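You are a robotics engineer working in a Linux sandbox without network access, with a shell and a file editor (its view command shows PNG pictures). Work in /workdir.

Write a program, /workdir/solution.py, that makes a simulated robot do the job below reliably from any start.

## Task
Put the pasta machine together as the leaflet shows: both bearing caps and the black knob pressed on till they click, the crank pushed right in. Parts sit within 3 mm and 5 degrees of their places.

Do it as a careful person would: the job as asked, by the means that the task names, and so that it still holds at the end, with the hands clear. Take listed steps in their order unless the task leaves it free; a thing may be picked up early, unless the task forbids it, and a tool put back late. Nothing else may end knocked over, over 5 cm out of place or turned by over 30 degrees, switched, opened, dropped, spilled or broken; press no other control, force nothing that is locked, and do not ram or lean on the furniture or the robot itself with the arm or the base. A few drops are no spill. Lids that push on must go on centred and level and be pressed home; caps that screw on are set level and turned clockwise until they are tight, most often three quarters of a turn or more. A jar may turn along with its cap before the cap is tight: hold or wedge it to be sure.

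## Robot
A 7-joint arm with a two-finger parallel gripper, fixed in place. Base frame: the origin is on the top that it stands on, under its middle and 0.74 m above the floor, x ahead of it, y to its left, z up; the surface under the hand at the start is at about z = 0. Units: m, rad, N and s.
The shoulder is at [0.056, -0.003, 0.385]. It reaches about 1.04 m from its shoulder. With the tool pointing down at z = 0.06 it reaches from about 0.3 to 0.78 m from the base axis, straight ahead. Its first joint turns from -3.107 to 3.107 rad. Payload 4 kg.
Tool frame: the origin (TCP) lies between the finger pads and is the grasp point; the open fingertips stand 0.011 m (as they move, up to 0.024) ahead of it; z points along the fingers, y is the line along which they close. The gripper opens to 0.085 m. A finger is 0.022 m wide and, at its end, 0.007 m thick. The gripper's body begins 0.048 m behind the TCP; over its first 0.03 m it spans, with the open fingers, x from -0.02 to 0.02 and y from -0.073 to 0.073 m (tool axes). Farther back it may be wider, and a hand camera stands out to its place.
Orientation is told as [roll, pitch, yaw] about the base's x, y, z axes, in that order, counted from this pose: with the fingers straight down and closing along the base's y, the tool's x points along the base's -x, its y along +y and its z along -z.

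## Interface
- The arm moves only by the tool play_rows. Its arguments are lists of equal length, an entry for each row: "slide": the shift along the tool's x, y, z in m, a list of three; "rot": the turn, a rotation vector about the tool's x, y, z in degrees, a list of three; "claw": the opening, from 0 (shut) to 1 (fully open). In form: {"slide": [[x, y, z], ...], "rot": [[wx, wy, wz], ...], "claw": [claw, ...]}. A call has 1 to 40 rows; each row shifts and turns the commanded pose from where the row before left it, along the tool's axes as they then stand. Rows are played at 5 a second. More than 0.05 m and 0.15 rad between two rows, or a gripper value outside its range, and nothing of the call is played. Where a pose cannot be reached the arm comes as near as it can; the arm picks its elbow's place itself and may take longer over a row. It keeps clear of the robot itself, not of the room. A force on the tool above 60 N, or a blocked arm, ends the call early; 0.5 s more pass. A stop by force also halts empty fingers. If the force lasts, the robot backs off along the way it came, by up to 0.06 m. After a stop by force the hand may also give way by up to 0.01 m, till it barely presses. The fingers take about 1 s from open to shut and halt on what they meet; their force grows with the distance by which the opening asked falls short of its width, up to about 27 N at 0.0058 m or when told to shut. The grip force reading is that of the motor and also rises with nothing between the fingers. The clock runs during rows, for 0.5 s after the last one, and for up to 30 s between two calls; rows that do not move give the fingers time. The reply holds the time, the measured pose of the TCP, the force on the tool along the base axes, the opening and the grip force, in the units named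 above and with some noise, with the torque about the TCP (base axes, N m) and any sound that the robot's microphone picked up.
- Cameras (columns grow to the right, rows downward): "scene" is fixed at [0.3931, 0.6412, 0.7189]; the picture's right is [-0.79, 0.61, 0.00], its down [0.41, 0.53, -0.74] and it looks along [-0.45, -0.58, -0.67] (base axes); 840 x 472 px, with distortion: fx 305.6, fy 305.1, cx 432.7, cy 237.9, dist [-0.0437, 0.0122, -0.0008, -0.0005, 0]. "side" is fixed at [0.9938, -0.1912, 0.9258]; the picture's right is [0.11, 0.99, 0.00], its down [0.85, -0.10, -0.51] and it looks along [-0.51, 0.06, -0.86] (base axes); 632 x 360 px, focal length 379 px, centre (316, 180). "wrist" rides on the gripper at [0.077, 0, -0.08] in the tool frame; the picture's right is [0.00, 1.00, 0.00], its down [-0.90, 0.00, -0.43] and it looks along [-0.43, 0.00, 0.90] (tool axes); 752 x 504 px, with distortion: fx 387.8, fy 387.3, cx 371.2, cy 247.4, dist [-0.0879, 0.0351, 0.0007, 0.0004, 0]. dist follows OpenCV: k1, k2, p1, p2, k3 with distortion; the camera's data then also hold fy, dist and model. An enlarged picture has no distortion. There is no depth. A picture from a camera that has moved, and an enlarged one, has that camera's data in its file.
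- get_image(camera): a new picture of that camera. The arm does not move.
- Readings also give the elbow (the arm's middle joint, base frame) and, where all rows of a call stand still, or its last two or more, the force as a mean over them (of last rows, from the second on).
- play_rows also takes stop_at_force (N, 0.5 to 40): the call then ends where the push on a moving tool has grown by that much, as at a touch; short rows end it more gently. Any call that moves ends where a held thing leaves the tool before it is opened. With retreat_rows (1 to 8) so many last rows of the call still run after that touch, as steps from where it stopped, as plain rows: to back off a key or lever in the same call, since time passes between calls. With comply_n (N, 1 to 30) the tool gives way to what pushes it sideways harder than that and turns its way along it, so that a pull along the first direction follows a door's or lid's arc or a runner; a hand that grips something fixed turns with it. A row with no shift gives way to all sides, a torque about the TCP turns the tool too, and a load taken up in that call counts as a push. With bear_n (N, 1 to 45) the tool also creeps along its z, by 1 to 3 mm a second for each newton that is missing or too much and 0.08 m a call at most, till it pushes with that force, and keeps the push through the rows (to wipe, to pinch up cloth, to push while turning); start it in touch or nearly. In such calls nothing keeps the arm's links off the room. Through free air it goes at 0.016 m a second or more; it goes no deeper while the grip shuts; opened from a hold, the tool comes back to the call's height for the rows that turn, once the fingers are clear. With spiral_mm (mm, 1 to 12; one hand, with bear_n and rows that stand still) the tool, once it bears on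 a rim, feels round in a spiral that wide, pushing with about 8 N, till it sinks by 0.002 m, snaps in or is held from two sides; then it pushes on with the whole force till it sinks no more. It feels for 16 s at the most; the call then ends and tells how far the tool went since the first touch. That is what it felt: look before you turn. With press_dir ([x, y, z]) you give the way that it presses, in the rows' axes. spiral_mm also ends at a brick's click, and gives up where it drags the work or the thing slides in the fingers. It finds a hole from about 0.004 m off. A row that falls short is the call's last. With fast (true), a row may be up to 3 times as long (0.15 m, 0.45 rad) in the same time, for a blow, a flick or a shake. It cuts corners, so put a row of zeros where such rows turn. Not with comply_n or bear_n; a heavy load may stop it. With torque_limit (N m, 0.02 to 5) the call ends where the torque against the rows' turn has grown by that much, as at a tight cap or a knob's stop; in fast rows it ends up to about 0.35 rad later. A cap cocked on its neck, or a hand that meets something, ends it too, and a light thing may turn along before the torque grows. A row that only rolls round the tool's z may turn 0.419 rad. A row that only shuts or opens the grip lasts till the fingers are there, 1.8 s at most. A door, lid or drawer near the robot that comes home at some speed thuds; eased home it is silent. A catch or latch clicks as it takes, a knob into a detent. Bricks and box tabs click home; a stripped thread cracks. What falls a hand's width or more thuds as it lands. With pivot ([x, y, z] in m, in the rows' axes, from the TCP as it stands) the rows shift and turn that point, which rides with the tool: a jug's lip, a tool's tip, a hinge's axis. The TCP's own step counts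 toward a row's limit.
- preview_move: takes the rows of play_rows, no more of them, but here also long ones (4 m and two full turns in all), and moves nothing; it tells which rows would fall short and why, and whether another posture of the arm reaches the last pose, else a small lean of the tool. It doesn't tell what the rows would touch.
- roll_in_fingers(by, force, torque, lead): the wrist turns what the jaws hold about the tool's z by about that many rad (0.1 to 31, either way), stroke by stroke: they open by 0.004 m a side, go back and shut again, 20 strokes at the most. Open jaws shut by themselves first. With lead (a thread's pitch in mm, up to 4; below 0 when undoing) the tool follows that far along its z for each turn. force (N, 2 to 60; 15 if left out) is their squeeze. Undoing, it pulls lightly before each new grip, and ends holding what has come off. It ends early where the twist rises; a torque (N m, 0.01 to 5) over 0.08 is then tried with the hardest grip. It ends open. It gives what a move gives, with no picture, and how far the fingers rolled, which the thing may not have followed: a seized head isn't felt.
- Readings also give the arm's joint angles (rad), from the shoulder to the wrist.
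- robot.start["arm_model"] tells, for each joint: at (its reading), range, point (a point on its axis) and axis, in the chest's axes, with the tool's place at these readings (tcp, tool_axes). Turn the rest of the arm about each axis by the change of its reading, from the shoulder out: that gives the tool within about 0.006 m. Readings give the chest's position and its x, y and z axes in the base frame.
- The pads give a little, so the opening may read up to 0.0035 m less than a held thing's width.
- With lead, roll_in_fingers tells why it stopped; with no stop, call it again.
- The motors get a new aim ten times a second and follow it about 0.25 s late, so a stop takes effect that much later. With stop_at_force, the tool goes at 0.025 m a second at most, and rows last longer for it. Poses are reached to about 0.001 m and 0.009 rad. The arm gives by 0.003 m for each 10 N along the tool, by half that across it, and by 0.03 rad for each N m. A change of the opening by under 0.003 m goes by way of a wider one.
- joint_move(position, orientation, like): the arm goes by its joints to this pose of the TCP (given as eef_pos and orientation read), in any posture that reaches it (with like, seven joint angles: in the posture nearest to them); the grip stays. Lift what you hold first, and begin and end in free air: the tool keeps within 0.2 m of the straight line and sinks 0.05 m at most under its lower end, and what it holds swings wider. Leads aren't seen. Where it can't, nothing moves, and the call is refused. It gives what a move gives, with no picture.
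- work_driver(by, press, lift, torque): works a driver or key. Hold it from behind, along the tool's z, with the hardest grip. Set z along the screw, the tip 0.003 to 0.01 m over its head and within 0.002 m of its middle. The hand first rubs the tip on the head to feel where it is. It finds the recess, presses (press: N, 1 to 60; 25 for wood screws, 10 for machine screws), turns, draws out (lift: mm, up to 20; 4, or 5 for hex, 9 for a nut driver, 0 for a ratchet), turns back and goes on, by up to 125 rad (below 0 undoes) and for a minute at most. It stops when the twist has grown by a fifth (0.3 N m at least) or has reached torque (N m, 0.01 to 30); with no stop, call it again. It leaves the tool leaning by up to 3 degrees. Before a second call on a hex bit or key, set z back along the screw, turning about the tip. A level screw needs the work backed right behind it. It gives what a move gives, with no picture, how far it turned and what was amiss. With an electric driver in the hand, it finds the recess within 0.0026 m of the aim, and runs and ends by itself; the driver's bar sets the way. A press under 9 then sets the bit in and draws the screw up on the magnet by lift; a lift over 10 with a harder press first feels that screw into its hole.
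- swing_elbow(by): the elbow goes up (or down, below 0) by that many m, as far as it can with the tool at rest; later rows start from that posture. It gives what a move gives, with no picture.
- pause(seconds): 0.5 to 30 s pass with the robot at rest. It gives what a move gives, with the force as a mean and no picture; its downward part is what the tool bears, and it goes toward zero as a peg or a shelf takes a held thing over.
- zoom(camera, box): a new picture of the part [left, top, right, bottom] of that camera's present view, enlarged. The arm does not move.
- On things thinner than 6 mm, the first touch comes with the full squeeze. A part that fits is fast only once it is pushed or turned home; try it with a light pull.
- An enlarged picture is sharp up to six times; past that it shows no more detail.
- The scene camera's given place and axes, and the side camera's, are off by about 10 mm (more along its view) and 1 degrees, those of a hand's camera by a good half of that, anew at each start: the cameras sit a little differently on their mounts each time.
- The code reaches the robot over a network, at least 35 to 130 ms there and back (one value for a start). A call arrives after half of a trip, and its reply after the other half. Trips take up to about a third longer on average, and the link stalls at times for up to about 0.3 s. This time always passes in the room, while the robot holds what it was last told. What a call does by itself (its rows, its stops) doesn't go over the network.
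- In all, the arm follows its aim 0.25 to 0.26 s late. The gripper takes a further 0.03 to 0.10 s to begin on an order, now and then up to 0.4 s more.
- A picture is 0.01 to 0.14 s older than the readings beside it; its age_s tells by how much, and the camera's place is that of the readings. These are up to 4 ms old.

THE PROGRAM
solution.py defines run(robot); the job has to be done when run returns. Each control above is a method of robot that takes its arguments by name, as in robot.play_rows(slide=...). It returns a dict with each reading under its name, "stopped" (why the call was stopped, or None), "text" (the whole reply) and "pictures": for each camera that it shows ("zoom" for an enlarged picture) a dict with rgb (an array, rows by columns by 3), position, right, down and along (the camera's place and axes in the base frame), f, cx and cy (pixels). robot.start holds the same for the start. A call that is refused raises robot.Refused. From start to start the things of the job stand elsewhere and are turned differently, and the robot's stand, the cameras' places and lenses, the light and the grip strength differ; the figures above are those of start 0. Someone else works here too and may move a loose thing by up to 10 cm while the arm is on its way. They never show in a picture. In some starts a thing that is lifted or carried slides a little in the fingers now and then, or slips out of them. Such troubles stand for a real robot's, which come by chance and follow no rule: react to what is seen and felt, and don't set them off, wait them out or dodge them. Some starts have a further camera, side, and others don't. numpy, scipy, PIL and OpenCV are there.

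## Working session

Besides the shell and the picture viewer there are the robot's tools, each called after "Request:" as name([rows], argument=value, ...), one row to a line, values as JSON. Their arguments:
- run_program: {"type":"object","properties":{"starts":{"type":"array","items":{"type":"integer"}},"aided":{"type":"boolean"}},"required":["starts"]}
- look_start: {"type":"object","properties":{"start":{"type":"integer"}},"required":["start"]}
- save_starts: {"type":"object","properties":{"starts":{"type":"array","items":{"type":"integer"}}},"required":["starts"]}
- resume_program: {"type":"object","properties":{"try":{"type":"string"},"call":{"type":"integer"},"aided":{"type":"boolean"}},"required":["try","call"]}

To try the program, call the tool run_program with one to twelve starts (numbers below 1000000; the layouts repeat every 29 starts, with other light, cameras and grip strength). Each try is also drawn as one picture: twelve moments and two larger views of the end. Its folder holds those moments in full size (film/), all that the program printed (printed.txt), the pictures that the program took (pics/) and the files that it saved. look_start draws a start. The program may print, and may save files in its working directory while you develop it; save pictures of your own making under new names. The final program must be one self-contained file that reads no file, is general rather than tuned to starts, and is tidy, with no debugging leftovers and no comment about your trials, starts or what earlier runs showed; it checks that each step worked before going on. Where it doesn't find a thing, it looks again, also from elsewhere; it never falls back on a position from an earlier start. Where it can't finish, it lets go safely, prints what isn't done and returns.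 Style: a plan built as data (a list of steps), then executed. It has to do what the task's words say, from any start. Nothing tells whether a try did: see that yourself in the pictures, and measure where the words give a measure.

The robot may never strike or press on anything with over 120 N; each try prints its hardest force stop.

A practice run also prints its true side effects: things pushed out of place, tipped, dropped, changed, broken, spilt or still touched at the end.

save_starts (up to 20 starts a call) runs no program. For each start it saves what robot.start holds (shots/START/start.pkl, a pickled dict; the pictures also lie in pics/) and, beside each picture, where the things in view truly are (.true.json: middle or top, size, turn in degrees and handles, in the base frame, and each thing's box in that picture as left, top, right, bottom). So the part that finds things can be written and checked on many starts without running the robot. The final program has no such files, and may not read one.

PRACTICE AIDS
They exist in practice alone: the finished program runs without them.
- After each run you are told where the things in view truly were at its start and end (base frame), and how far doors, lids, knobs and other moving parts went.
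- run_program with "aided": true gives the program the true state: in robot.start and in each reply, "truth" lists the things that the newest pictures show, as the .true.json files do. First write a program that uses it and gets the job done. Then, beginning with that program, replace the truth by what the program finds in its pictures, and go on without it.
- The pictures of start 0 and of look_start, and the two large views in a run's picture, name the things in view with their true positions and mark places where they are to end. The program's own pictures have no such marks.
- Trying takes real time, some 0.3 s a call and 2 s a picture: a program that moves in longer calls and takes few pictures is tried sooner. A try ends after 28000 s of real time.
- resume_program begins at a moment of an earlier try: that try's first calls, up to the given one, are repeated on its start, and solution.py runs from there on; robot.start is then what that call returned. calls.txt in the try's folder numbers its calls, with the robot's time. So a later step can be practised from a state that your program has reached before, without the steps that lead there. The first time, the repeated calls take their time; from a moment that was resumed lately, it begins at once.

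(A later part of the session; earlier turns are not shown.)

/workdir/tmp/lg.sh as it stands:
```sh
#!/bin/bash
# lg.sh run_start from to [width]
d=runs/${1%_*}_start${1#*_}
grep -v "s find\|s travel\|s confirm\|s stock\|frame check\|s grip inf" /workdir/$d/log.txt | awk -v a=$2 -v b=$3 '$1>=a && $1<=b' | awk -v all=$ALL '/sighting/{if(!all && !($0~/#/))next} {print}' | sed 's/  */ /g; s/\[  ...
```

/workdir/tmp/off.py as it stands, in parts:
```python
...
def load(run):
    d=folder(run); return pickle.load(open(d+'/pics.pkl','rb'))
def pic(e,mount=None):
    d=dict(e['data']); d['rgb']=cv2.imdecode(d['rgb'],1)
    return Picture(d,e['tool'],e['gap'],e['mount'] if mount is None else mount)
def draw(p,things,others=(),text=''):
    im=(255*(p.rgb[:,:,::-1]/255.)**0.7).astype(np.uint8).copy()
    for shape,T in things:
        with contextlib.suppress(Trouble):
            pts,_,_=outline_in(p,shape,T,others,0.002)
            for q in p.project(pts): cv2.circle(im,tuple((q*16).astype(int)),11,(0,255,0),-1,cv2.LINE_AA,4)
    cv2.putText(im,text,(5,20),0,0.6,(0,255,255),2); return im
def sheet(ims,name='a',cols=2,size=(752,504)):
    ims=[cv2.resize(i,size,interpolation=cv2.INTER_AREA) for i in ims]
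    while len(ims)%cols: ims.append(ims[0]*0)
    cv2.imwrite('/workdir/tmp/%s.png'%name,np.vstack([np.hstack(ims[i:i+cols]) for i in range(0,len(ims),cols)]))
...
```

Request:
run_program(starts=[300,301,302,303,304,305,306,307,308,309,318,325])

```text
start 300: the program ran to its end; ended at 816 s after 557 calls; force stops 0; side effects: none; picture: runs/035_start300/film.png
truly, at the start (base frame, m): crumb tray middle [0.368, 0.147, 0.01], turned 136.0 degrees; scraper middle [0.749, -0.226, 0.012], turned 127.0 degrees; steel roller middle [0.695, -0.34, 0.02], turned 46.0 degrees; scraper middle [0.727, -0.286, 0.012], turned 137.0 degrees; steel roller middle [0.653, -0.383, 0.02], turned 46.0 degrees; hopper middle [0.562, -0.485, 0.023], turned 140.0 degrees; hopper lid middle [0.322, 0.042, 0.017], turned 138.0 degrees; noodle attachment middle [0.237, -0.024, 0.026], turned 130.0 degrees; crank middle [0.144, -0.241, 0.009], turned 171.0 degrees; bearing cap middle [0.584, -0.084, 0.021], turned -168.0 degrees; bearing cap middle [0.491, 0.01, 0.021], turned -116.0 degrees; gap knob middle [0.625, -0.167, 0.01], turned -43.0 degrees; leaflet middle [0.381, -0.55, 0.133], turned 131.0 degrees; pasta machine frame middle [0.455, -0.172, 0.058], turned 135.0 degrees
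truly, at the end (base frame, m): crumb tray middle [0.436, -0.181, 0.02], turned -45.0 degrees; scraper middle [0.445, -0.17, 0.078], turned 135.0 degrees; steel roller middle [0.444, -0.171, 0.095], turned -135.0 degrees; scraper middle [0.426, -0.19, 0.078], turned 135.0 degrees; steel roller middle [0.425, -0.19, 0.095], turned 45.0 degrees; hopper middle [0.435, -0.18, 0.136], turned 135.0 degrees; hopper lid middle [0.435, -0.179, 0.169], turned -45.0 degrees; noodle attachment middle [0.486, -0.13, 0.066], turned 135.0 degrees; crank middle [0.329, -0.056, 0.056], turned 135.0 degrees; bearing cap middle [0.376, -0.121, 0.122], turned 135.0 degrees; bearing cap middle [0.494, -0.24, 0.122], turned 135.0 degrees; gap knob middle [0.523, -0.269, 0.105], turned -83.0 degrees; pasta machine frame middle [0.455, -0.172, 0.058], turned 135.0 degrees
The pasta machine is put together.

start 301: the program ran to its end; ended at 932 s after 595 calls; force stops 0; side effects: none; picture: runs/035_start301/film.png
truly, at the start (base frame, m): crumb tray middle [0.371, 0.119, 0.01], turned 128.0 degrees; scraper middle [0.744, -0.236, 0.012], turned 123.0 degrees; steel roller middle [0.65, -0.334, 0.02], turned 61.0 degrees; scraper middle [0.704, -0.286, 0.012], turned 140.0 degrees; steel roller middle [0.621, -0.387, 0.02], turned 61.0 degrees; hopper middle [0.481, -0.474, 0.023], turned 133.0 degrees; hopper lid middle [0.287, 0.071, 0.017], turned 139.0 degrees; noodle attachment middle [0.194, 0.032, 0.026], turned 125.0 degrees; crank middle [0.132, -0.201, 0.009], turned 159.0 degrees; bearing cap middle [0.583, -0.098, 0.021], turned -115.0 degrees; bearing cap middle [0.465, -0.021, 0.021], turned -139.0 degrees; gap knob middle [0.625, -0.151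, 0.01], turned -16.0 degrees; pasta machine frame middle [0.455, -0.172, 0.058], turned 135.0 degrees
truly, at the end (base frame, m): crumb tray middle [0.434, -0.18, 0.02], turned -45.0 degrees; scraper middle [0.444, -0.17, 0.078], turned 135.0 degrees; steel roller middle [0.425, -0.19, 0.095], turned 45.0 degrees; scraper middle [0.425, -0.189, 0.078], turned -45.0 degrees; steel roller middle [0.445, -0.171, 0.095], turned -135.0 degrees; hopper middle [0.435, -0.181, 0.137], turned 135.0 degrees; hopper lid middle [0.434, -0.18, 0.169], turned 135.0 degrees; noodle attachment middle [0.485, -0.129, 0.066], turned 135.0 degrees; crank middle [0.33, -0.055, 0.056], turned 135.0 degrees; bearing cap middle [0.376, -0.121, 0.122], turned 135.0 degrees; bearing cap middle [0.495, -0.24, 0.123], turned 135.0 degrees; gap knob middle [0.523, -0.268, 0.105], turned -53.0 degrees; pasta machine frame middle [0.455, -0.172, 0.058], turned 135.0 degrees
89 rear scraper into its slots: it is not where it was
The pasta machine is put together.

start 302: the program ran to its end; ended at 900 s after 585 calls; force stops 0; side effects: none; picture: runs/035_start302/film.png
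truly, at the start (base frame, m): crumb tray middle [0.404, 0.103, 0.01], turned 139.0 degrees; scraper middle [0.755, -0.251, 0.012], turned 138.0 degrees; steel roller middle [0.654, -0.323, 0.02], turned 64.0 degrees; scraper middle [0.716, -0.288, 0.012], turned 135.0 degrees; steel roller middle [0.627, -0.377, 0.02], turned 64.0 degrees; hopper middle [0.474, -0.416, 0.023], turned 142.0 degrees; hopper lid middle [0.286, 0.083, 0.017], turned 133.0 degrees; noodle attachment middle [0.237, -0.003, 0.026], turned 130.0 degrees; crank middle [0.18, -0.188, 0.009], turned 113.0 degrees; bearing cap middle [0.615, -0.096, 0.021], turned -142.0 degrees; bearing cap middle [0.53, 0.004, 0.021], turned -114.0 degrees; gap knob middle [0.61, -0.159, 0.01], turned -52.0 degrees; leaflet middle [0.31, -0.501, 0.133], turned 133.0 degrees; pasta machine frame middle [0.455, -0.173, 0.058], turned 135.0 degrees
truly, at the end (base frame, m): crumb tray middle [0.435, -0.18, 0.02], turned 135.0 degrees; scraper middle [0.444, -0.171, 0.078], turned 135.0 degrees; steel roller middle [0.425, -0.19, 0.095], turned 45.0 degrees; scraper middle [0.425, -0.19, 0.078], turned 135.0 degrees; steel roller middle [0.444, -0.171, 0.095], turned -135.0 degrees; hopper middle [0.435, -0.18, 0.136], turned 135.0 degrees; hopper lid middle [0.435, -0.18, 0.169], turned 135.0 degrees; noodle attachment middle [0.485, -0.129, 0.066], turned 135.0 degrees; crank middle [0.33, -0.055, 0.056], turned 135.0 degrees; bearing cap middle [0.375, -0.121, 0.122], turned 135.0 degrees; bearing cap middle [0.494, -0.24, 0.122], turned 135.0 degrees; gap knob middle [0.523, -0.269, 0.105], turned -83.0 degrees; pasta machine frame middle [0.455, -0.173, 0.058], turned 135.0 degrees
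226 left bearing cap on till it clicks: it is not where it was
The pasta machine is put together.

start 303: the program ran to its end; ended at 728 s after 532 calls; force stops 0; side effects: none; picture: runs/035_start303/film.png
truly, at the start (base frame, m): crumb tray middle [0.4, 0.109, 0.01], turned 129.0 degrees; scraper middle [0.738, -0.256, 0.012], turned 136.0 degrees; steel roller middle [0.693, -0.348, 0.02], turned 38.0 degrees; scraper middle [0.732, -0.299, 0.012], turned 136.0 degrees; steel roller middle [0.645, -0.385, 0.02], turned 38.0 degrees; hopper middle [0.577, -0.451, 0.023], turned 125.0 degrees; hopper lid middle [0.295, 0.06, 0.017], turned 147.0 degrees; noodle attachment middle [0.241, -0.019, 0.026], turned 128.0 degrees; crank middle [0.145, -0.227, 0.009], turned 107.0 degrees; bearing cap middle [0.583, -0.075, 0.021], turned -134.0 degrees; bearing cap middle [0.531, -0.011, 0.021], turned -173.0 degrees; gap knob middle [0.625, -0.133, 0.01], turned -63.0 degrees; pasta machine frame middle [0.455, -0.172, 0.058], turned 135.0 degrees
truly, at the end (base frame, m): crumb tray middle [0.435, -0.18, 0.02], turned 135.0 degrees; scraper middle [0.425, -0.19, 0.078], turned 135.0 degrees; steel roller middle [0.444, -0.171, 0.095], turned -135.0 degrees; scraper middle [0.444, -0.17, 0.078], turned 135.0 degrees; steel roller middle [0.426, -0.191, 0.095], turned 45.0 degrees; hopper middle [0.435, -0.18, 0.136], turned 135.0 degrees; hopper lid middle [0.435, -0.181, 0.169], turned 135.0 degrees; noodle attachment middle [0.486, -0.13, 0.066], turned 135.0 degrees; crank middle [0.329, -0.055, 0.056], turned 135.0 degrees; bearing cap middle [0.376, -0.121, 0.122], turned 135.0 degrees; bearing cap middle [0.494, -0.24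, 0.122], turned 135.0 degrees; gap knob middle [0.523, -0.269, 0.105], turned -93.0 degrees; pasta machine frame middle [0.455, -0.172, 0.058], turned 135.0 degrees
The pasta machine is put together.

start 304: the program ran to its end; ended at 914 s after 596 calls; force stops 0; side effects: none; picture: runs/035_start304/film.png
truly, at the start (base frame, m): crumb tray middle [0.403, 0.109, 0.01], turned 132.0 degrees; scraper middle [0.768, -0.255, 0.012], turned 120.0 degrees; steel roller middle [0.655, -0.349, 0.02], turned 36.0 degrees; scraper middle [0.708, -0.303, 0.012], turned 140.0 degrees; steel roller middle [0.607, -0.384, 0.02], turned 36.0 degrees; hopper middle [0.472, -0.42, 0.023], turned 116.0 degrees; hopper lid middle [0.311, 0.038, 0.017], turned 125.0 degrees; noodle attachment middle [0.199, 0.021, 0.026], turned 128.0 degrees; crank middle [0.185, -0.146, 0.009], turned 116.0 degrees; bearing cap middle [0.592, -0.096, 0.021], turned -147.0 degrees; bearing cap middle [0.484, 0.004, 0.021], turned -119.0 degrees; gap knob middle [0.675, -0.163, 0.01], turned -15.0 degrees; pasta machine frame middle [0.455, -0.172, 0.058], turned 135.0 degrees; roller rest middle [0.631, -0.366, 0.007], turned 126.0 degrees
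truly, at the end (base frame, m): crumb tray middle [0.435, -0.179, 0.02], turned 135.0 degrees; scraper middle [0.445, -0.171, 0.078], turned 135.0 degrees; steel roller middle [0.444, -0.171, 0.095], turned -135.0 degrees; scraper middle [0.425, -0.19, 0.078], turned 135.0 degrees; steel roller middle [0.425, -0.189, 0.095], turned 45.0 degrees; hopper middle [0.435, -0.18, 0.136], turned 135.0 degrees; hopper lid middle [0.434, -0.18, 0.169], turned -45.0 degrees; noodle attachment middle [0.485, -0.13, 0.066], turned 135.0 degrees; crank middle [0.329, -0.056, 0.056], turned 135.0 degrees; bearing cap middle [0.376, -0.121, 0.122], turned 135.0 degrees; bearing cap middle [0.494, -0.24, 0.122], turned 135.0 degrees; gap knob middle [0.523, -0.269, 0.105], turned -44.0 degrees; pasta machine frame middle [0.455, -0.172, 0.058], turned 135.0 degrees
135 front scraper into its slots: it is not where it was
The pasta machine is put together.

start 305: the program ran to its end; ended at 945 s after 613 calls; force stops 0; side effects: none; picture: runs/035_start305/film.png
truly, at the start (base frame, m): crumb tray middle [0.428, 0.085, 0.01], turned 131.0 degrees; scraper middle [0.766, -0.286, 0.012], turned 136.0 degrees; steel roller middle [0.684, -0.354, 0.02], turned 48.0 degrees; scraper middle [0.685, -0.138, 0.012], turned 134.0 degrees; steel roller middle [0.644, -0.398, 0.02], turned 48.0 degrees; hopper middle [0.536, -0.433, 0.023], turned 137.0 degrees; hopper lid middle [0.304, 0.071, 0.017], turned 136.0 degrees; noodle attachment middle [0.247, -0.014, 0.026], turned 125.0 degrees; crank middle [0.199, -0.211, 0.009], turned 97.0 degrees; bearing cap middle [0.493, -0.052, 0.021], turned -138.0 degrees; bearing cap middle [0.55, -0.095,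 0.021], turned -125.0 degrees; gap knob middle [0.642, -0.179, 0.01], turned -37.0 degrees; pasta machine frame middle [0.455, -0.172, 0.058], turned 135.0 degrees
truly, at the end (base frame, m): crumb tray middle [0.436, -0.18, 0.02], turned 135.0 degrees; scraper middle [0.444, -0.17, 0.078], turned -45.0 degrees; steel roller middle [0.445, -0.172, 0.095], turned -135.0 degrees; scraper middle [0.426, -0.19, 0.078], turned 135.0 degrees; steel roller middle [0.426, -0.19, 0.095], turned 45.0 degrees; hopper middle [0.435, -0.18, 0.136], turned 135.0 degrees; hopper lid middle [0.436, -0.18, 0.169], turned -45.0 degrees; noodle attachment middle [0.486, -0.13, 0.066], turned 135.0 degrees; crank middle [0.329, -0.056, 0.056], turned 135.0 degrees; bearing cap middle [0.494, -0.24, 0.122], turned 135.0 degrees; bearing cap middle [0.376, -0.121, 0.122], turned 135.0 degrees; gap knob middle [0.523, -0.269, 0.105], turned -66.0 degrees; pasta machine frame middle [0.455, -0.172, 0.058], turned 135.0 degrees
293 right bearing cap on till it clicks: it is not where it was
The pasta machine is put together.

start 306: the program ran to its end; ended at 906 s after 598 calls; force stops 0; side effects: none; picture: runs/035_start306/film.png
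truly, at the start (base frame, m): crumb tray middle [0.358, 0.126, 0.01], turned 152.0 degrees; scraper middle [0.736, -0.239, 0.012], turned 140.0 degrees; steel roller middle [0.661, -0.308, 0.02], turned 47.0 degrees; scraper middle [0.731, -0.295, 0.012], turned 133.0 degrees; steel roller middle [0.62, -0.352, 0.02], turned 47.0 degrees; hopper middle [0.556, -0.451, 0.023], turned 144.0 degrees; hopper lid middle [0.306, 0.031, 0.017], turned 128.0 degrees; noodle attachment middle [0.231, -0.006, 0.026], turned 137.0 degrees; crank middle [0.22, -0.205, 0.009], turned 134.0 degrees; bearing cap middle [0.588, -0.083, 0.021], turned -119.0 degrees; bearing cap middle [0.467, 0.035, 0.021], turned -114.0 degrees; gap knob middle [0.628, -0.152, 0.01], turned -26.0 degrees; pasta machine frame middle [0.455, -0.172, 0.058], turned 135.0 degrees
truly, at the end (base frame, m): crumb tray middle [0.435, -0.181, 0.02], turned 135.0 degrees; scraper middle [0.425, -0.189, 0.078], turned 135.0 degrees; steel roller middle [0.445, -0.171, 0.095], turned -135.0 degrees; scraper middle [0.444, -0.17, 0.078], turned 135.0 degrees; steel roller middle [0.425, -0.189, 0.095], turned 45.0 degrees; hopper middle [0.435, -0.18, 0.136], turned 135.0 degrees; hopper lid middle [0.435, -0.181, 0.169], turned -45.0 degrees; noodle attachment middle [0.485, -0.129, 0.066], turned 135.0 degrees; crank middle [0.329, -0.055, 0.056], turned 135.0 degrees; bearing cap middle [0.376, -0.121, 0.122], turned 135.0 degrees; bearing cap middle [0.494, -0.24, 0.122], turned 135.0 degrees; gap knob middle [0.523, -0.269, 0.105], turned -57.0 degrees; pasta machine frame middle [0.455, -0.172, 0.058], turned 135.0 degrees
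42 crumb tray between the rails: it is not where it was
The pasta machine is put together.

start 307: the program ran to its end; ended at 1092 s after 653 calls; force stops 0; side effects: none; picture: runs/035_start307/film.png
truly, at the start (base frame, m): crumb tray middle [0.367, 0.141, 0.01], turned 131.0 degrees; scraper middle [0.775, -0.27, 0.012], turned 121.0 degrees; steel roller middle [0.673, -0.332, 0.02], turned 57.0 degrees; scraper middle [0.716, -0.288, 0.012], turned 135.0 degrees; steel roller middle [0.641, -0.383, 0.02], turned 57.0 degrees; hopper middle [0.504, -0.467, 0.023], turned 141.0 degrees; hopper lid middle [0.317, 0.039, 0.017], turned 125.0 degrees; noodle attachment middle [0.226, -0.02, 0.026], turned 135.0 degrees; crank middle [0.187, -0.281, 0.009], turned 101.0 degrees; bearing cap middle [0.59, -0.095, 0.021], turned -114.0 degrees; bearing cap middle [0.461, -0.022, 0.021], turned -123.0 degrees; gap knob middle [0.68, -0.164, 0.01], turned -75.0 degrees; pasta machine frame middle [0.455, -0.172, 0.058], turned 135.0 degrees; roller rest middle [0.658, -0.357, 0.007], turned 147.0 degrees; leaflet middle [0.369, -0.581, 0.133], turned 137.0 degrees
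truly, at the end (base frame, m): crumb tray middle [0.436, -0.18, 0.02], turned -45.0 degrees; scraper middle [0.444, -0.171, 0.078], turned -45.0 degrees; steel roller middle [0.444, -0.171, 0.095], turned -135.0 degrees; scraper middle [0.425, -0.19, 0.078], turned 135.0 degrees; steel roller middle [0.425, -0.189, 0.095], turned 45.0 degrees; hopper middle [0.435, -0.18, 0.136], turned 135.0 degrees; hopper lid middle [0.435, -0.18, 0.169], turned -45.0 degrees; noodle attachment middle [0.485, -0.129, 0.066], turned 135.0 degrees; crank middle [0.33, -0.055, 0.056], turned 135.0 degrees; bearing cap middle [0.376, -0.121, 0.122], turned 135.0 degrees; bearing cap middle [0.494, -0.24, 0.122], turned 135.0 degrees; gap knob middle [0.523, -0.269, 0.105], turned -105.0 degrees; pasta machine frame middle [0.455, -0.172, 0.058], turned 135.0 degrees
The pasta machine is put together.

start 308: the program ran to its end; ended at 939 s after 622 calls; force stops 0; side effects: none; picture: runs/035_start308/film.png
truly, at the start (base frame, m): crumb tray middle [0.343, 0.142, 0.01], turned 135.0 degrees; scraper middle [0.751, -0.236, 0.012], turned 139.0 degrees; steel roller middle [0.64, -0.334, 0.02], turned 46.0 degrees; scraper middle [0.719, -0.293, 0.012], turned 124.0 degrees; steel roller middle [0.598, -0.377, 0.02], turned 46.0 degrees; hopper middle [0.521, -0.453, 0.023], turned 124.0 degrees; hopper lid middle [0.321, 0.042, 0.017], turned 140.0 degrees; noodle attachment middle [0.219, 0.021, 0.026], turned 127.0 degrees; crank middle [0.158, -0.141, 0.009], turned 148.0 degrees; bearing cap middle [0.557, -0.118, 0.021], turned -127.0 degrees; bearing cap middle [0.514, -0.004, 0.021], turned -114.0 degrees; gap knob middle [0.634, -0.172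, 0.01], turned -52.0 degrees; leaflet middle [0.352, -0.548, 0.133], turned 130.0 degrees; pasta machine frame middle [0.455, -0.172, 0.058], turned 135.0 degrees; roller rest middle [0.619, -0.355, 0.007], turned 136.0 degrees
truly, at the end (base frame, m): crumb tray middle [0.436, -0.181, 0.02], turned -45.0 degrees; scraper middle [0.445, -0.171, 0.078], turned 135.0 degrees; steel roller middle [0.445, -0.171, 0.095], turned -135.0 degrees; scraper middle [0.425, -0.19, 0.078], turned 135.0 degrees; steel roller middle [0.424, -0.189, 0.095], turned 45.0 degrees; hopper middle [0.435, -0.18, 0.136], turned 135.0 degrees; hopper lid middle [0.435, -0.18, 0.169], turned -45.0 degrees; noodle attachment middle [0.485, -0.129, 0.066], turned 135.0 degrees; crank middle [0.329, -0.055, 0.056], turned 135.0 degrees; bearing cap middle [0.376, -0.121, 0.122], turned 136.0 degrees; bearing cap middle [0.494, -0.24, 0.122], turned 135.0 degrees; gap knob middle [0.523, -0.269, 0.105], turned -89.0 degrees; pasta machine frame middle [0.455, -0.172, 0.058], turned 135.0 degrees
362 lid onto the hopper: there is no clear way
The pasta machine is put together.

start 309: the program ran to its end; ended at 875 s after 577 calls; force stops 0; side effects: none; picture: runs/035_start309/film.png
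truly, at the start (base frame, m): crumb tray middle [0.406, 0.065, 0.01], turned 136.0 degrees; scraper middle [0.765, -0.278, 0.012], turned 130.0 degrees; steel roller middle [0.677, -0.325, 0.02], turned 39.0 degrees; scraper middle [0.716, -0.288, 0.012], turned 135.0 degrees; steel roller middle [0.63, -0.363, 0.02], turned 39.0 degrees; hopper middle [0.564, -0.478, 0.023], turned 145.0 degrees; hopper lid middle [0.305, 0.023, 0.017], turned 138.0 degrees; noodle attachment middle [0.197, 0.013, 0.026], turned 129.0 degrees; crank middle [0.123, -0.224, 0.009], turned 119.0 degrees; bearing cap middle [0.522, -0.086, 0.021], turned -136.0 degrees; bearing cap middle [0.539, -0.036, 0.021], turned -140.0 degrees; gap knob middle [0.648, -0.175, 0.01], turned -42.0 degrees; pasta machine frame middle [0.455, -0.172, 0.058], turned 135.0 degrees; roller rest middle [0.654, -0.344, 0.007], turned 129.0 degrees
truly, at the end (base frame, m): crumb tray middle [0.435, -0.18, 0.02], turned -45.0 degrees; scraper middle [0.445, -0.171, 0.078], turned -45.0 degrees; steel roller middle [0.444, -0.171, 0.095], turned -135.0 degrees; scraper middle [0.425, -0.19, 0.078], turned 135.0 degrees; steel roller middle [0.425, -0.19, 0.095], turned 45.0 degrees; hopper middle [0.435, -0.18, 0.136], turned 135.0 degrees; hopper lid middle [0.434, -0.18, 0.169], turned 135.0 degrees; noodle attachment middle [0.486, -0.13, 0.066], turned 135.0 degrees; crank middle [0.329, -0.055, 0.056], turned 135.0 degrees; bearing cap middle [0.376, -0.121, 0.122], turned 135.0 degrees; bearing cap middle [0.494, -0.24, 0.122], turned 135.0 degrees; gap knob middle [0.523, -0.269, 0.105], turned -71.0 degrees; pasta machine frame middle [0.455, -0.172, 0.058], turned 135.0 degrees
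229 left bearing cap on till it clicks: it is not where it was
The pasta machine is put together.

start 318: the program ran to its end; ended at 971 s after 636 calls; force stops 0; side effects: none; picture: runs/035_start318/film.png
truly, at the start (base frame, m): crumb tray middle [0.397, 0.168, 0.01], turned 134.0 degrees; scraper middle [0.797, -0.208, 0.012], turned 125.0 degrees; steel roller middle [0.707, -0.333, 0.02], turned 44.0 degrees; scraper middle [0.719, -0.265, 0.012], turned 131.0 degrees; steel roller middle [0.664, -0.375, 0.02], turned 44.0 degrees; hopper middle [0.594, -0.41, 0.023], turned 135.0 degrees; hopper lid middle [0.354, 0.046, 0.017], turned 134.0 degrees; noodle attachment middle [0.217, 0.061, 0.026], turned 140.0 degrees; crank middle [0.177, -0.189, 0.009], turned 163.0 degrees; bearing cap middle [0.623, -0.072, 0.021], turned -105.0 degrees; bearing cap middle [0.475, 0.044, 0.021], turned -156.0 degrees; gap knob middle [0.691, -0.1, 0.01], turned -79.0 degrees; pasta machine frame middle [0.491, -0.137, 0.058], turned 135.0 degrees; roller rest middle [0.686, -0.354, 0.007], turned 134.0 degrees; leaflet middle [0.492, -0.554, 0.133], turned 142.0 degrees
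truly, at the end (base frame, m): crumb tray middle [0.47, -0.144, 0.02], turned 135.0 degrees; scraper middle [0.48, -0.135, 0.078], turned -45.0 degrees; steel roller middle [0.48, -0.136, 0.095], turned -135.0 degrees; scraper middle [0.46, -0.154, 0.078], turned 135.0 degrees; steel roller middle [0.46, -0.154, 0.095], turned 45.0 degrees; hopper middle [0.47, -0.145, 0.136], turned 135.0 degrees; hopper lid middle [0.47, -0.145, 0.169], turned 135.0 degrees; noodle attachment middle [0.521, -0.094, 0.066], turned 135.0 degrees; crank middle [0.365, -0.02, 0.056], turned 135.0 degrees; bearing cap middle [0.411, -0.085, 0.122], turned 135.0 degrees; bearing cap middle [0.53, -0.204, 0.122], turned 135.0 degrees; gap knob middle [0.559, -0.233, 0.105], turned -118.0 degrees; pasta machine frame middle [0.491, -0.137, 0.058], turned 135.0 degrees
442 noodle attachment onto the front pins: it is not to be seen at its place
The pasta machine is put together.

start 325: the program ran to its end; ended at 2810 s after 1101 calls; force stops 0; side effects: none; picture: runs/035_start325/film.png
truly, at the start (base frame, m): crumb tray middle [0.211, 0.336, 0.01], turned -170.0 degrees; scraper middle [0.693, 0.378, 0.012], turned 179.0 degrees; steel roller middle [0.687, 0.227, 0.02], turned 98.0 degrees; scraper middle [0.687, 0.311, 0.012], turned 169.0 degrees; steel roller middle [0.696, 0.168, 0.02], turned 98.0 degrees; hopper middle [0.622, 0.039, 0.023], turned 177.0 degrees; hopper lid middle [0.122, 0.251, 0.017], turned -180.0 degrees; noodle attachment middle [0.192, 0.157, 0.026], turned 167.0 degrees; crank middle [0.286, -0.025, 0.009], turned -148.0 degrees; bearing cap middle [0.47, 0.345, 0.021], turned -118.0 degrees; bearing cap middle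 [0.352, 0.318, 0.021], turned -76.0 degrees; gap knob middle [0.54, 0.356, 0.01], turned -4.0 degrees; pasta machine frame middle [0.444, 0.2, 0.058], turned -180.0 degrees; leaflet middle [0.642, -0.132, 0.133], turned 173.0 degrees; roller rest middle [0.692, 0.198, 0.007], turned -172.0 degrees
truly, at the end (base frame, m): crumb tray middle [0.435, 0.18, 0.02], turned -179.0 degrees; scraper middle [0.435, 0.194, 0.078], turned -180.0 degrees; steel roller middle [0.434, 0.193, 0.095], turned -90.0 degrees; scraper middle [0.436, 0.166, 0.078], turned -180.0 degrees; steel roller middle [0.435, 0.166, 0.095], turned 90.0 degrees; hopper middle [0.435, 0.18, 0.136], turned 180.0 degrees; hopper lid middle [0.435, 0.18, 0.169], turned -180.0 degrees; noodle attachment middle [0.435, 0.244, 0.066], turned 175.0 degrees; crank middle [0.286, -0.025, 0.009], turned -148.0 degrees; bearing cap middle [0.351, 0.18, 0.122], turned 179.0 degrees; bearing cap middle [0.519, 0.18, 0.122], turned -180.0 degrees; gap knob middle [0.54, 0.356, 0.01], turned -4.0 degrees; pasta machine frame middle [0.444, 0.2, 0.058], turned -180.0 degrees; roller rest middle [0.692, 0.198, 0.007], turned -172.0 degrees
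131 front scraper into its slots: it slipped out of the fingers
185 front scraper into its slots: it slipped out of the fingers
471 lid onto the hopper: it slipped out of the fingers
570 noodle attachment onto the front pins: it slipped out of the fingers
611 noodle attachment onto the front pins: there is no way to hold it
651 noodle attachment onto the front pins: there is no way to hold it
691 noodle attachment onto the front pins: there is no way to hold it
731 noodle attachment onto the front pins: there is no way to hold it
771 noodle attachment onto the front pins: there is no way to hold it
811 noodle attachment onto the front pins: there is no way to hold it
851 noodle attachment onto the front pins: there is no way to hold it
891 noodle attachment onto the front pins: there is no way to hold it
931 noodle attachment onto the front pins: there is no way to hold it
971 noodle attachment onto the front pins: there is no way to hold it
1011 noodle attachment onto the front pins: there is no way to hold it
1051 noodle attachment onto the front pins: there is no way to hold it
1091 noodle attachment onto the front pins: there is no way to hold it
Giving up: all attempts are used up
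Not done: noodle attachment onto the front pins
Not done: crank right into its socket
Not done: knob on till it clicks
```

```bash
cd /workdir; tmp/lg.sh 035_325 550 660 250; cat tmp/sh.py
```

```text
 551 1014s local [[-0.1 -0.23 -0.] [-0. -0. 0.01]] 0.81
 551 1014s seated hopper lid<[435.39 180.65 152.19] [-0.07 -0.1 -179.88]> #103 #104 0.96 [[-0.37 -0.3 -0.] [-0.06 -0.09 0.04]]
 551 1014s STEP noodle attachment onto the front pins
 551 1014s grip 5.14 5.71 <[-5.89 -0. 53.19] [180. 20. 180.]> [0.5 0.87 0. 2.42 -1.11 0.26 0.4] [0.63 1.07 0. 1.23 0.05 1.32 -0.71]
 555 1020s look noodle attachment<[191.98 157.74 -0.04] [0. -0. 167.04]> #105 0.62 [[-1.52 0.18 -0.04] [-0. 0.01 0.02]]
 561 1026s look noodle attachment<[192. 157.71 -0.22] [-0.02 -0.08 167.15]> #106 0.71 [[0.05 -0.05 -0.17] [0.04 0.07 0.11]]
 564 1031s closed 47.90 28.20 [0.0, -0.2, 2.0] [[0.82 0.3 -0.01] [0.26 0.2 0.13]] [0.35 0.89 -0.19 2.42 -0.65 0.13 -0.06]
 564 1031s draw out [0.48 -0.74 0.47] 45
 566 1035s held noodle attachment<[213.61 124.26 22.16] [0.13 -0.28 167.32]> #107 0.82 [[0.32 0.04 0.05] [0.15 0.14 -0.1]] 47.90 [0.3, -0.2, -5.0]
 570 1047s STOPPED heard: thud | stopped in row 8: the held thing left the tool; the commanded pose is now the measured one [0.44 0.27 0.18] [0.64 0.96 0.01 1.18 0.04 1.48 -0.71]
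 570 1049s TROUBLE it slipped out of the fingers heard: thud | stopped in row 8: the held thing left the tool; the commanded pose is now the measured one 
 596 1098s sighting noodle attachment<[434.72 244.38 39.77] [0.2 0.21 175.21]> 367.60 0.47 -1.86 #108 #109
 611 1155s sighting noodle attachment<[435.15 244.59 39.93] [0.09 -0.13 -4.87]> 433.04 0.48 -1.77 #110 #111
 611 1155s TROUBLE there is no way to hold it 
 636 1235s sighting noodle attachment<[434.77 244.37 40.08] [-0.21 -0.14 -4.95]> 385.68 0.50 -1.65 #112 #113
 651 1287s sighting noodle attachment<[434.78 244.61 39.75] [0.17 -0.15 -4.84]> 460.54 0.52 -1.78 #114 #115
 651 1287s TROUBLE there is no way to hold it 
import sys,glob,cv2,numpy as np
d='/workdir/runs/%s_start%s'%(sys.argv[1].split('_')[0],sys.argv[1].split('_')[1].replace('start',''))
ims=[cv2.imread('%s/o%03d.jpg'%(d,int(a))) for a in sys.argv[2:]]
ims=[cv2.resize(i,(752,504)) for i in ims]
while len(ims)%2: ims.append(ims[0]*0)
cv2.imwrite('/workdir/tmp/a.png',np.vstack([np.hstack(ims[i:i+2]) for i in range(0,len(ims),2)]))
```

```bash
cd /workdir && tmp/lg.sh 035_308 345 440 250; echo; tmp/lg.sh 035_318 420 530 250
```

```text
 346 525s held hopper<[434.82 -180.05 121.13] [0.21 0.12 135.28]> #73 0.86 [[-0.05 0.13 0.01] [-0.14 -0.01 0.03]] 53.40 [0.9, -0.7, 0.3]
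 346 525s entered 12 [[0.37 -0.07 8.02] [0.21 0.12 0.19]] 
 349 528s held hopper<[434.96 -179.85 112.79] [-0.04 -0.08 135.29]> #74 0.88 [[-0.09 0.08 -0.07] [-0.14 -0.09 -0.08]] 53.40 [-1.2, 0.1, 4.1]
 349 528s down [[0.41 -0.31 -0.33] [-0.04 -0.09 0.2]] [-0.37 0.54 0.05 2.12 0.1 0.33 -0.46]
 350 529s open 61.70 [0.3, -0.4, -0.7] 
 358 539s local [[-0.04 0. -0.] [-0. -0. -0.05]] 0.79
 358 539s seated hopper<[434.76 -179.71 113.18] [-0.05 -0.09 135.26]> #75 #76 0.88 [[0.65 -0.27 0.07] [-0.05 -0.09 0.17]]
 358 539s STEP lid onto the hopper
 358 539s grip 2.29 18.28 <[-1.13 0. 37.87] [180. -5. 0.]> [0.09 0.86 0. 2.39 0.86 -0.08 1.5] [-0.42 0.51 0. 2. 0.06 0.55 -0.41]
 361 548s look hopper lid<[320.83 42.24 0.11] [-0. 0.03 139.65]> #77 0.91 [[-0.48 -0.11 0.11] [-0.02 -0.02 0.09]]
 362 549s TROUBLE there is no clear way 
 385 594s REFUSED joint_move it found no way there; nothing moved [1.67 0.18 0. 2.38 0.41 0.93 0.55]
 386 596s REFUSED joint_move it found no way there; nothing moved [1.67 0.18 0. 2.38 0.41 0.93 0.55]
 387 597s REFUSED joint_move it found no way there; nothing moved [1.67 0.18 0. 2.38 0.41 0.93 0.55]
 387 597s REFUSED joint_move it found no way there; nothing moved [1.67 0.18 0. 2.38 0.41 0.93 0.55]
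 388 598s REFUSED joint_move it found no way there; nothing moved [1.67 0.18 0. 2.38 0.41 0.93 0.55]
 389 599s REFUSED joint_move it found no way there; nothing moved [1.67 0.18 0. 2.38 0.41 0.93 0.55]
 393 602s sighting hopper lid<[320.79 42.18 0.66] [0.1 0.14 139.74]> 339.02 0.85 5.46 #78 #79
 409 653s sighting hopper lid<[321.03 42.15 0.36] [0.04 0.06 139.63]> 527.88 0.86 5.27 #80 #81
 409 653s grip 2.29 18.63 <[-1.13 0. 37.87] [180. -5. 0.]> [0.09 0.86 0. 2.39 0.84 -0.08 1.51] [-0.42 0.51 0. 2. 0.06 0.55 -0.41]
 411 672s look hopper lid<[320.7 42.4 0.42] [0.03 0.09 139.66]> #82 0.91 [[-0.34 0.25 0.06] [-0.01 -0.02 0.03]]
 417 678s look hopper lid<[321.08 42.54 0.39] [0.04 0.09 139.61]> #83 0.86 [[0.38 0.14 -0.03] [0. 0. -0.04]]
 422 684s closed 22.00 42.80 [0.2, 0.3, 0.0] [[0.26 0.39 -0.52] [0.1 0.07 -0.28]] [0.01 0.87 -0.1 2.39 -0.38 -0.05 2.75]
 424 685s held hopper lid<[321.62 42.65 10.81] [0.01 0.1 139.58]> #84 0.93 [[-0.2 0.44 -0.04] [-0.03 -0.01 0.03]] 22.00 [-0.9, 0.0, -1.3]
 429 700s held hopper lid<[434.71 -181.24 174.46] [-0.17 -0.23 -44.7]> #85 0.93 [[0.03 0.17 -0.05] [-0.05 0.04 -0.12]] 22.00 [-0.5, -0.8, -0.9]
 429 700s local [[-0.65 0.38 0.] [-0. -0. 0.07]] 0.76
 431 702s held hopper lid<[434.56 -181. 163.38] [-0.25 -0.18 -44.68]> #86 0.94 [[0.04 -0.11 -0.01] [-0.02 0.01 -0.02]] 22.00 [0.1, 0.3, -0.1]
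 436 706s held hopper lid<[435.03 -180.38 155.84] [-0.14 0.13 -44.86]> #87 0.93 [[-0.04 0.16 -0.06] [-0.06 -0.02 -0.05]] 22.00 [0.1, -0.4, 0.0]
 436 706s entered 7 [[0.03 -0.01 3.52] [-0.14 0.14 0.05]] 
 438 708s held hopper lid<[435.35 -180.49 152.85] [-0.16 0.05 -44.86]> #88 0.93 [[0.03 -0.08 -0.01] [-0.02 0.03 0.01]] 22.00 [-1.2, 1.0, 4.9]
 438 708s down [[0.32 0.13 0.53] [-0.16 0.05 0.04]] [-0.42 0.51 0.02 2. 0.04 0.55 -0.38]
 439 710s open 30.00 [-1.2, -0.2, 0.9] 

 421 601s held noodle attachment<[516.28 -100.04 73.94] [18.86 0.02 135.26]> #87 0.80 [[-0.23 0.12 -0.23] [0.01 -0.18 -0.07]] 48.30 [0.2, -0.2, -5.6]
 421 601s local [[-0.6 0.15 -0.] [-0. 0. 0.04]] 0.93
 423 602s held noodle attachment<[515.85 -99.2 63.26] [18.87 -0.01 135.27]> #88 0.83 [[-0.01 -0.24 -0.1] [0.13 -0.04 0.04]] 48.30 [0.7, 0.4, -4.6]
 430 608s held noodle attachment<[515.76 -100.38 54.83] [19.26 0.2 135.1]> #89 0.82 [[0.11 0.15 0.02] [-0.06 0.04 -0.01]] 48.30 [0.4, 0.8, -4.3]
 430 608s entered 6 [[-0.88 0.49 1.25] [0.28 0.17 -0.09]] 
 432 610s held noodle attachment<[515.47 -100.45 54.54] [19.28 0.04 135.15]> #90 0.83 [[-0.04 0.26 0.01] [-0.04 0.01 -0.14]] 48.30 [1.9, -0.9, -2.9]
 432 610s down [[-0.72 0.64 0.9] [0.29 0.04 0.]] stopped in row 5: TOUCH [-0.18 1.16 0.02 1.03 -0. 1.49 -0.66]
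 433 611s open 54.40 [-0.2, 1.4, -0.7] 
 442 625s local [[0.02 0.06 -0.04] [-0. -0. 0.1]] 0.64
 442 625s seated noodle attachment<[530.3 -89.39 43.41] [-5.59 0.18 135.26]> #91 #92 0.52 [[-3.43 -9.2 3.39] [-5.58 0.17 0.14]]
 442 625s TROUBLE it is not to be seen at its place 
 468 674s sighting noodle attachment<[515.77 -99.51 54.7] [19.47 -0.02 135.07]> 530.36 0.63 -1.96 #93 #94
 485 732s sighting noodle attachment<[515.62 -99.82 55.06] [19.38 0.04 135.16]> 646.94 0.52 -2.06 #95 #96
 485 732s grip 1.32 5.98 <[3.04 -0. 54.25] [180. -10. 180.]> [0.05 0.88 0. 1.67 0.51 0.8 -1.2] [0.05 0.88 0. 1.68 0.51 0.78 -1.2]
 487 764s look noodle attachment<[515.37 -99.87 54.98] [19.39 0.05 135.19]> #97 0.78 [[-0.26 -0.04 -0.09] [-0.01 -0. 0.03]]
 491 767s look noodle attachment<[515.13 -100.09 54.85] [19.39 0.07 135.2]> #98 0.65 [[-0.24 -0.21 -0.13] [-0.02 -0.01 0.01]]
 494 772s closed 48.10 43.30 [0.6, -0.5, 0.3] [[-0.42 -0.11 -0.21] [0.18 -0.12 0.03]] [0.07 0.87 0.03 1.67 0.48 0.78 -1.17]
 494 772s draw out [0. 0. 1.] 45
 496 775s held noodle attachment<[515.42 -99.85 100.16] [19.46 0.08 135.23]> #99 0.82 [[0.45 -0.19 0.44] [-0.06 0.02 -0.04]] 48.10 [-0.9, -0.2, -4.2]
 500 779s held noodle attachment<[515.76 -99.14 73.49] [19. 0.39 135.27]> #100 0.81 [[-0.06 -0.02 -0.08] [-0. 0.21 0.05]] 48.10 [-0.4, 0.2, -4.8]
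 500 779s local [[0.06 0.35 0.] [0.01 0.03 0.03]] 0.92
 502 781s held noodle attachment<[516.47 -100.12 62.93] [19.09 0.26 135.27]> #101 0.82 [[0.22 -0.17 0.17] [0.03 -0.01 -0.01]] 48.10 [0.5, -0.6, -5.3]
 509 787s held noodle attachment<[515.18 -99.41 56.04] [18.88 -0.2 135.15]> #102 0.79 [[-0.02 0.15 0.06] [0.08 -0.15 -0.06]] 48.10 [0.4, -0.1, -3.9]
 509 787s entered 6 [[0.22 0.63 2.48] [-0.11 -0.18 0.09]] 
 511 789s held noodle attachment<[515.36 -100.19 54.49] [18.86 0.1 135.25]> #103 0.80 [[0.01 -0.07 0.05] [-0.02 -0.01 0.07]] 48.10 [0.2, 0.1, -3.2]
 511 789s down [[-0.46 0.52 0.88] [-0.12 0.13 0.08]] stopped in row 5: TOUCH [0.07 0.87 0.05 1.68 0.46 0.77 -1.15]
 512 790s open 54.40 [0.4, 0.3, 0.0] 
 519 800s local [[-0.2 -0.1 -0.02] [-0. 0. 0.1]] 0.74
 519 800s seated noodle attachment<[521.16 -93.91 40.09] [0.03 0.13 135.25]> #104 #105 0.84 [[-0.13 0.46 0.07] [0.05 0.12 0.13]]
 519 800s STEP crank right into its socket
 519 800s grip 2.09 6.39 <[35. -0. 19.01] [180. 0. 180.]> [-0.8 0.92 0. 2.48 -0.01 -0.17 0.5] [-0.11 0.62 0. 2.27 -0. 0.25 -0.67]
 525 810s look crank<[248.58 -173.26 5.06] [-2.41 -4.79 162.3]> #106 0.57 [[0.87 -1.79 -0.05] [0. -0.01 0.31]]
 530 816s look crank<[248.32 -172.67 5.08] [-2.41 -4.8 162.63]> #107 0.68 [[-0.16 0.18 0.02] [0. 0. 0.33]]
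```

```bash
cd /workdir && python3 tmp/sh.py 035_325 108 109 110 111
```

```text
(no output)
```

View /workdir/tmp/a.png

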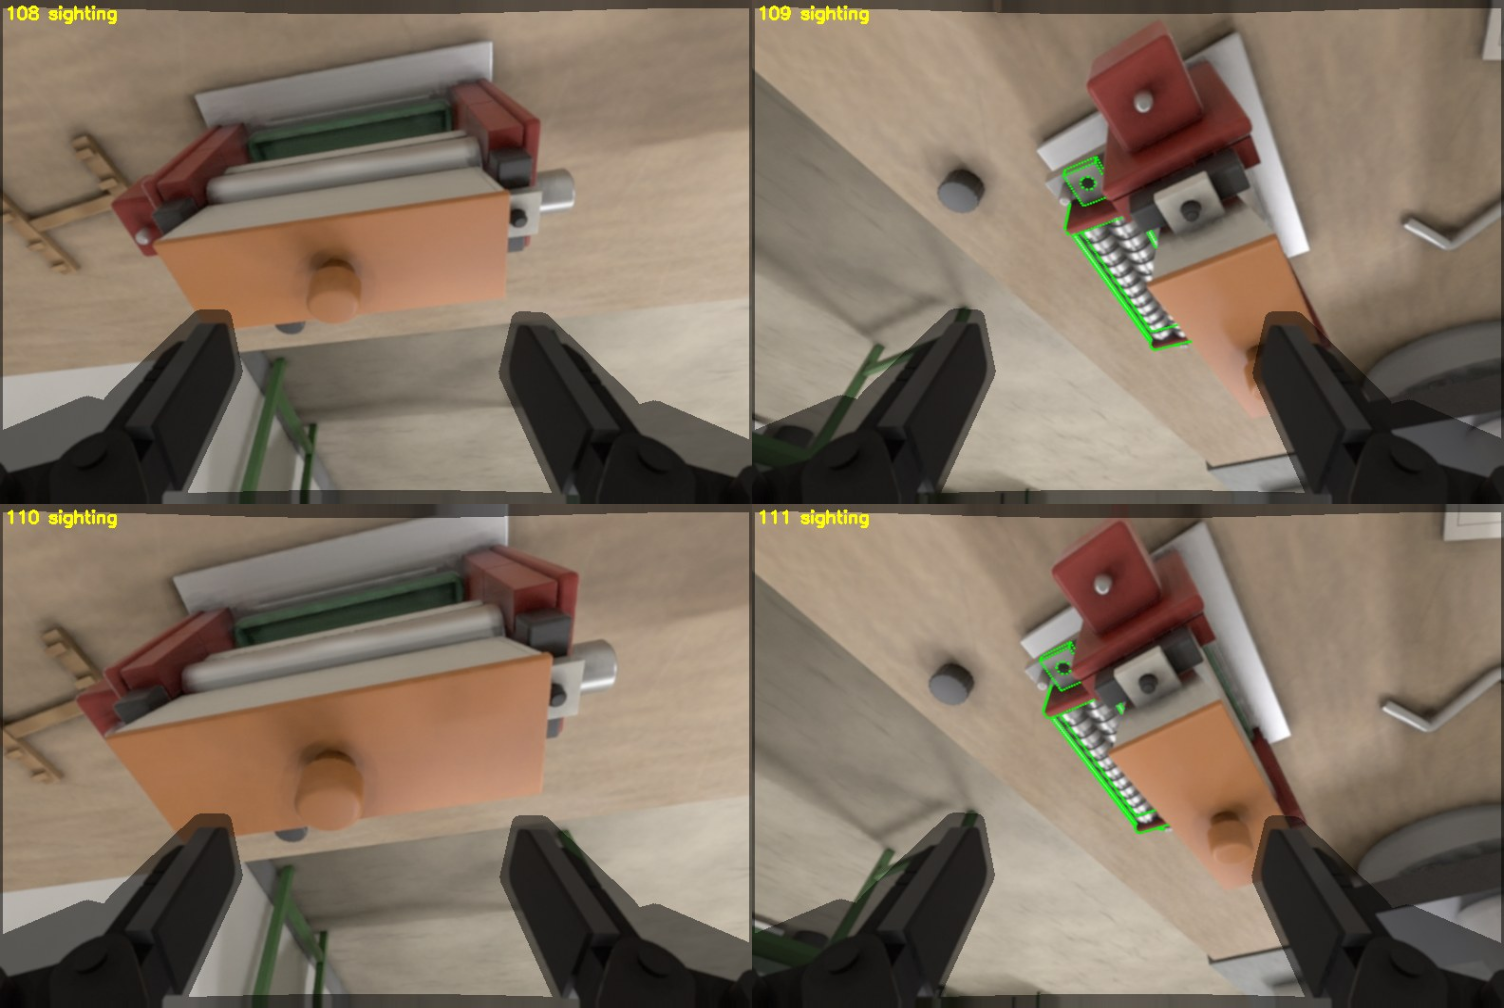

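```bash
cd /workdir && cat dev/r.py; sed -n 565,575p runs/035_start325/calls.txt; sed -n 606,616p runs/035_start325/calls.txt; ls runs/035_start325/*.pkl; cat > tmp/q2.py <<'EOF'
from off import *
P=load('035_318')
es=[p for p in P if 400<p['call']<425]
print([p['call'] for p in es])
ims=[]
for e in es[-4:]:
    p=pic(e); ims.append(draw(p,[],text=str(e['call'])))
sheet(ims)
EOF
cd tmp && python3 q2.py
```

```text
def run(robot):
    spy=Spy(robot); job=Job(spy); JOB[0]=job
    restore(job,pickle.load(open(STATE,'rb')))
    try:
        for i in ORDER:
            step=PLAN[i]; note('STEP',step.title); job.do(step); checkpoint(job,i+1); note(spy.truth and [t for t in spy.truth if t['name'] in (step.kind.name,'pasta machine frame')])
    except Trouble as e: note('TROUBLE',e); print('TROUBLE',e)
    finally: pickle.dump(spy.pics,open('pics.pkl','wb'))
565 1035.3 s play_rows
566 1035.5 s get_image
567 1042.0 s play_rows
568 1044.5 s joint_move
569 1046.8 s joint_move
570 1048.8 s play_rows
571 1050.9 s play_rows
572 1053.5 s joint_move
573 1055.6 s joint_move
574 1057.4 s play_rows
575 1057.5 s get_image
606 1146.7 s joint_move
607 1146.8 s get_image
608 1150.1 s joint_move
609 1150.2 s get_image
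610 1154.8 s joint_move
611 1155.0 s get_image
612 1186.8 s play_rows
613 1190.9 s joint_move
614 1194.6 s joint_move
615 1194.7 s get_image
616 1197.4 s joint_move
runs/035_start325/pics.pkl
runs/035_start325/state_0.pkl
runs/035_start325/state_1.pkl
runs/035_start325/state_2.pkl
runs/035_start325/state_3.pkl
runs/035_start325/state_4.pkl
runs/035_start325/state_5.pkl
runs/035_start325/state_6.pkl
runs/035_start325/state_7.pkl
runs/035_start325/state_8.pkl
runs/035_start325/state_9.pkl
runs/035_start325/state_c1011.pkl
runs/035_start325/state_c1051.pkl
runs/035_start325/state_c1091.pkl
runs/035_start325/state_c131.pkl
runs/035_start325/state_c185.pkl
runs/035_start325/state_c471.pkl
runs/035_start325/state_c570.pkl
runs/035_start325/state_c611.pkl
runs/035_start325/state_c651.pkl
runs/035_start325/state_c691.pkl
runs/035_start325/state_c731.pkl
runs/035_start325/state_c771.pkl
runs/035_start325/state_c811.pkl
runs/035_start325/state_c851.pkl
runs/035_start325/state_c891.pkl
runs/035_start325/state_c931.pkl
runs/035_start325/state_c971.pkl
[401, 405, 410, 415, 421, 423]
```

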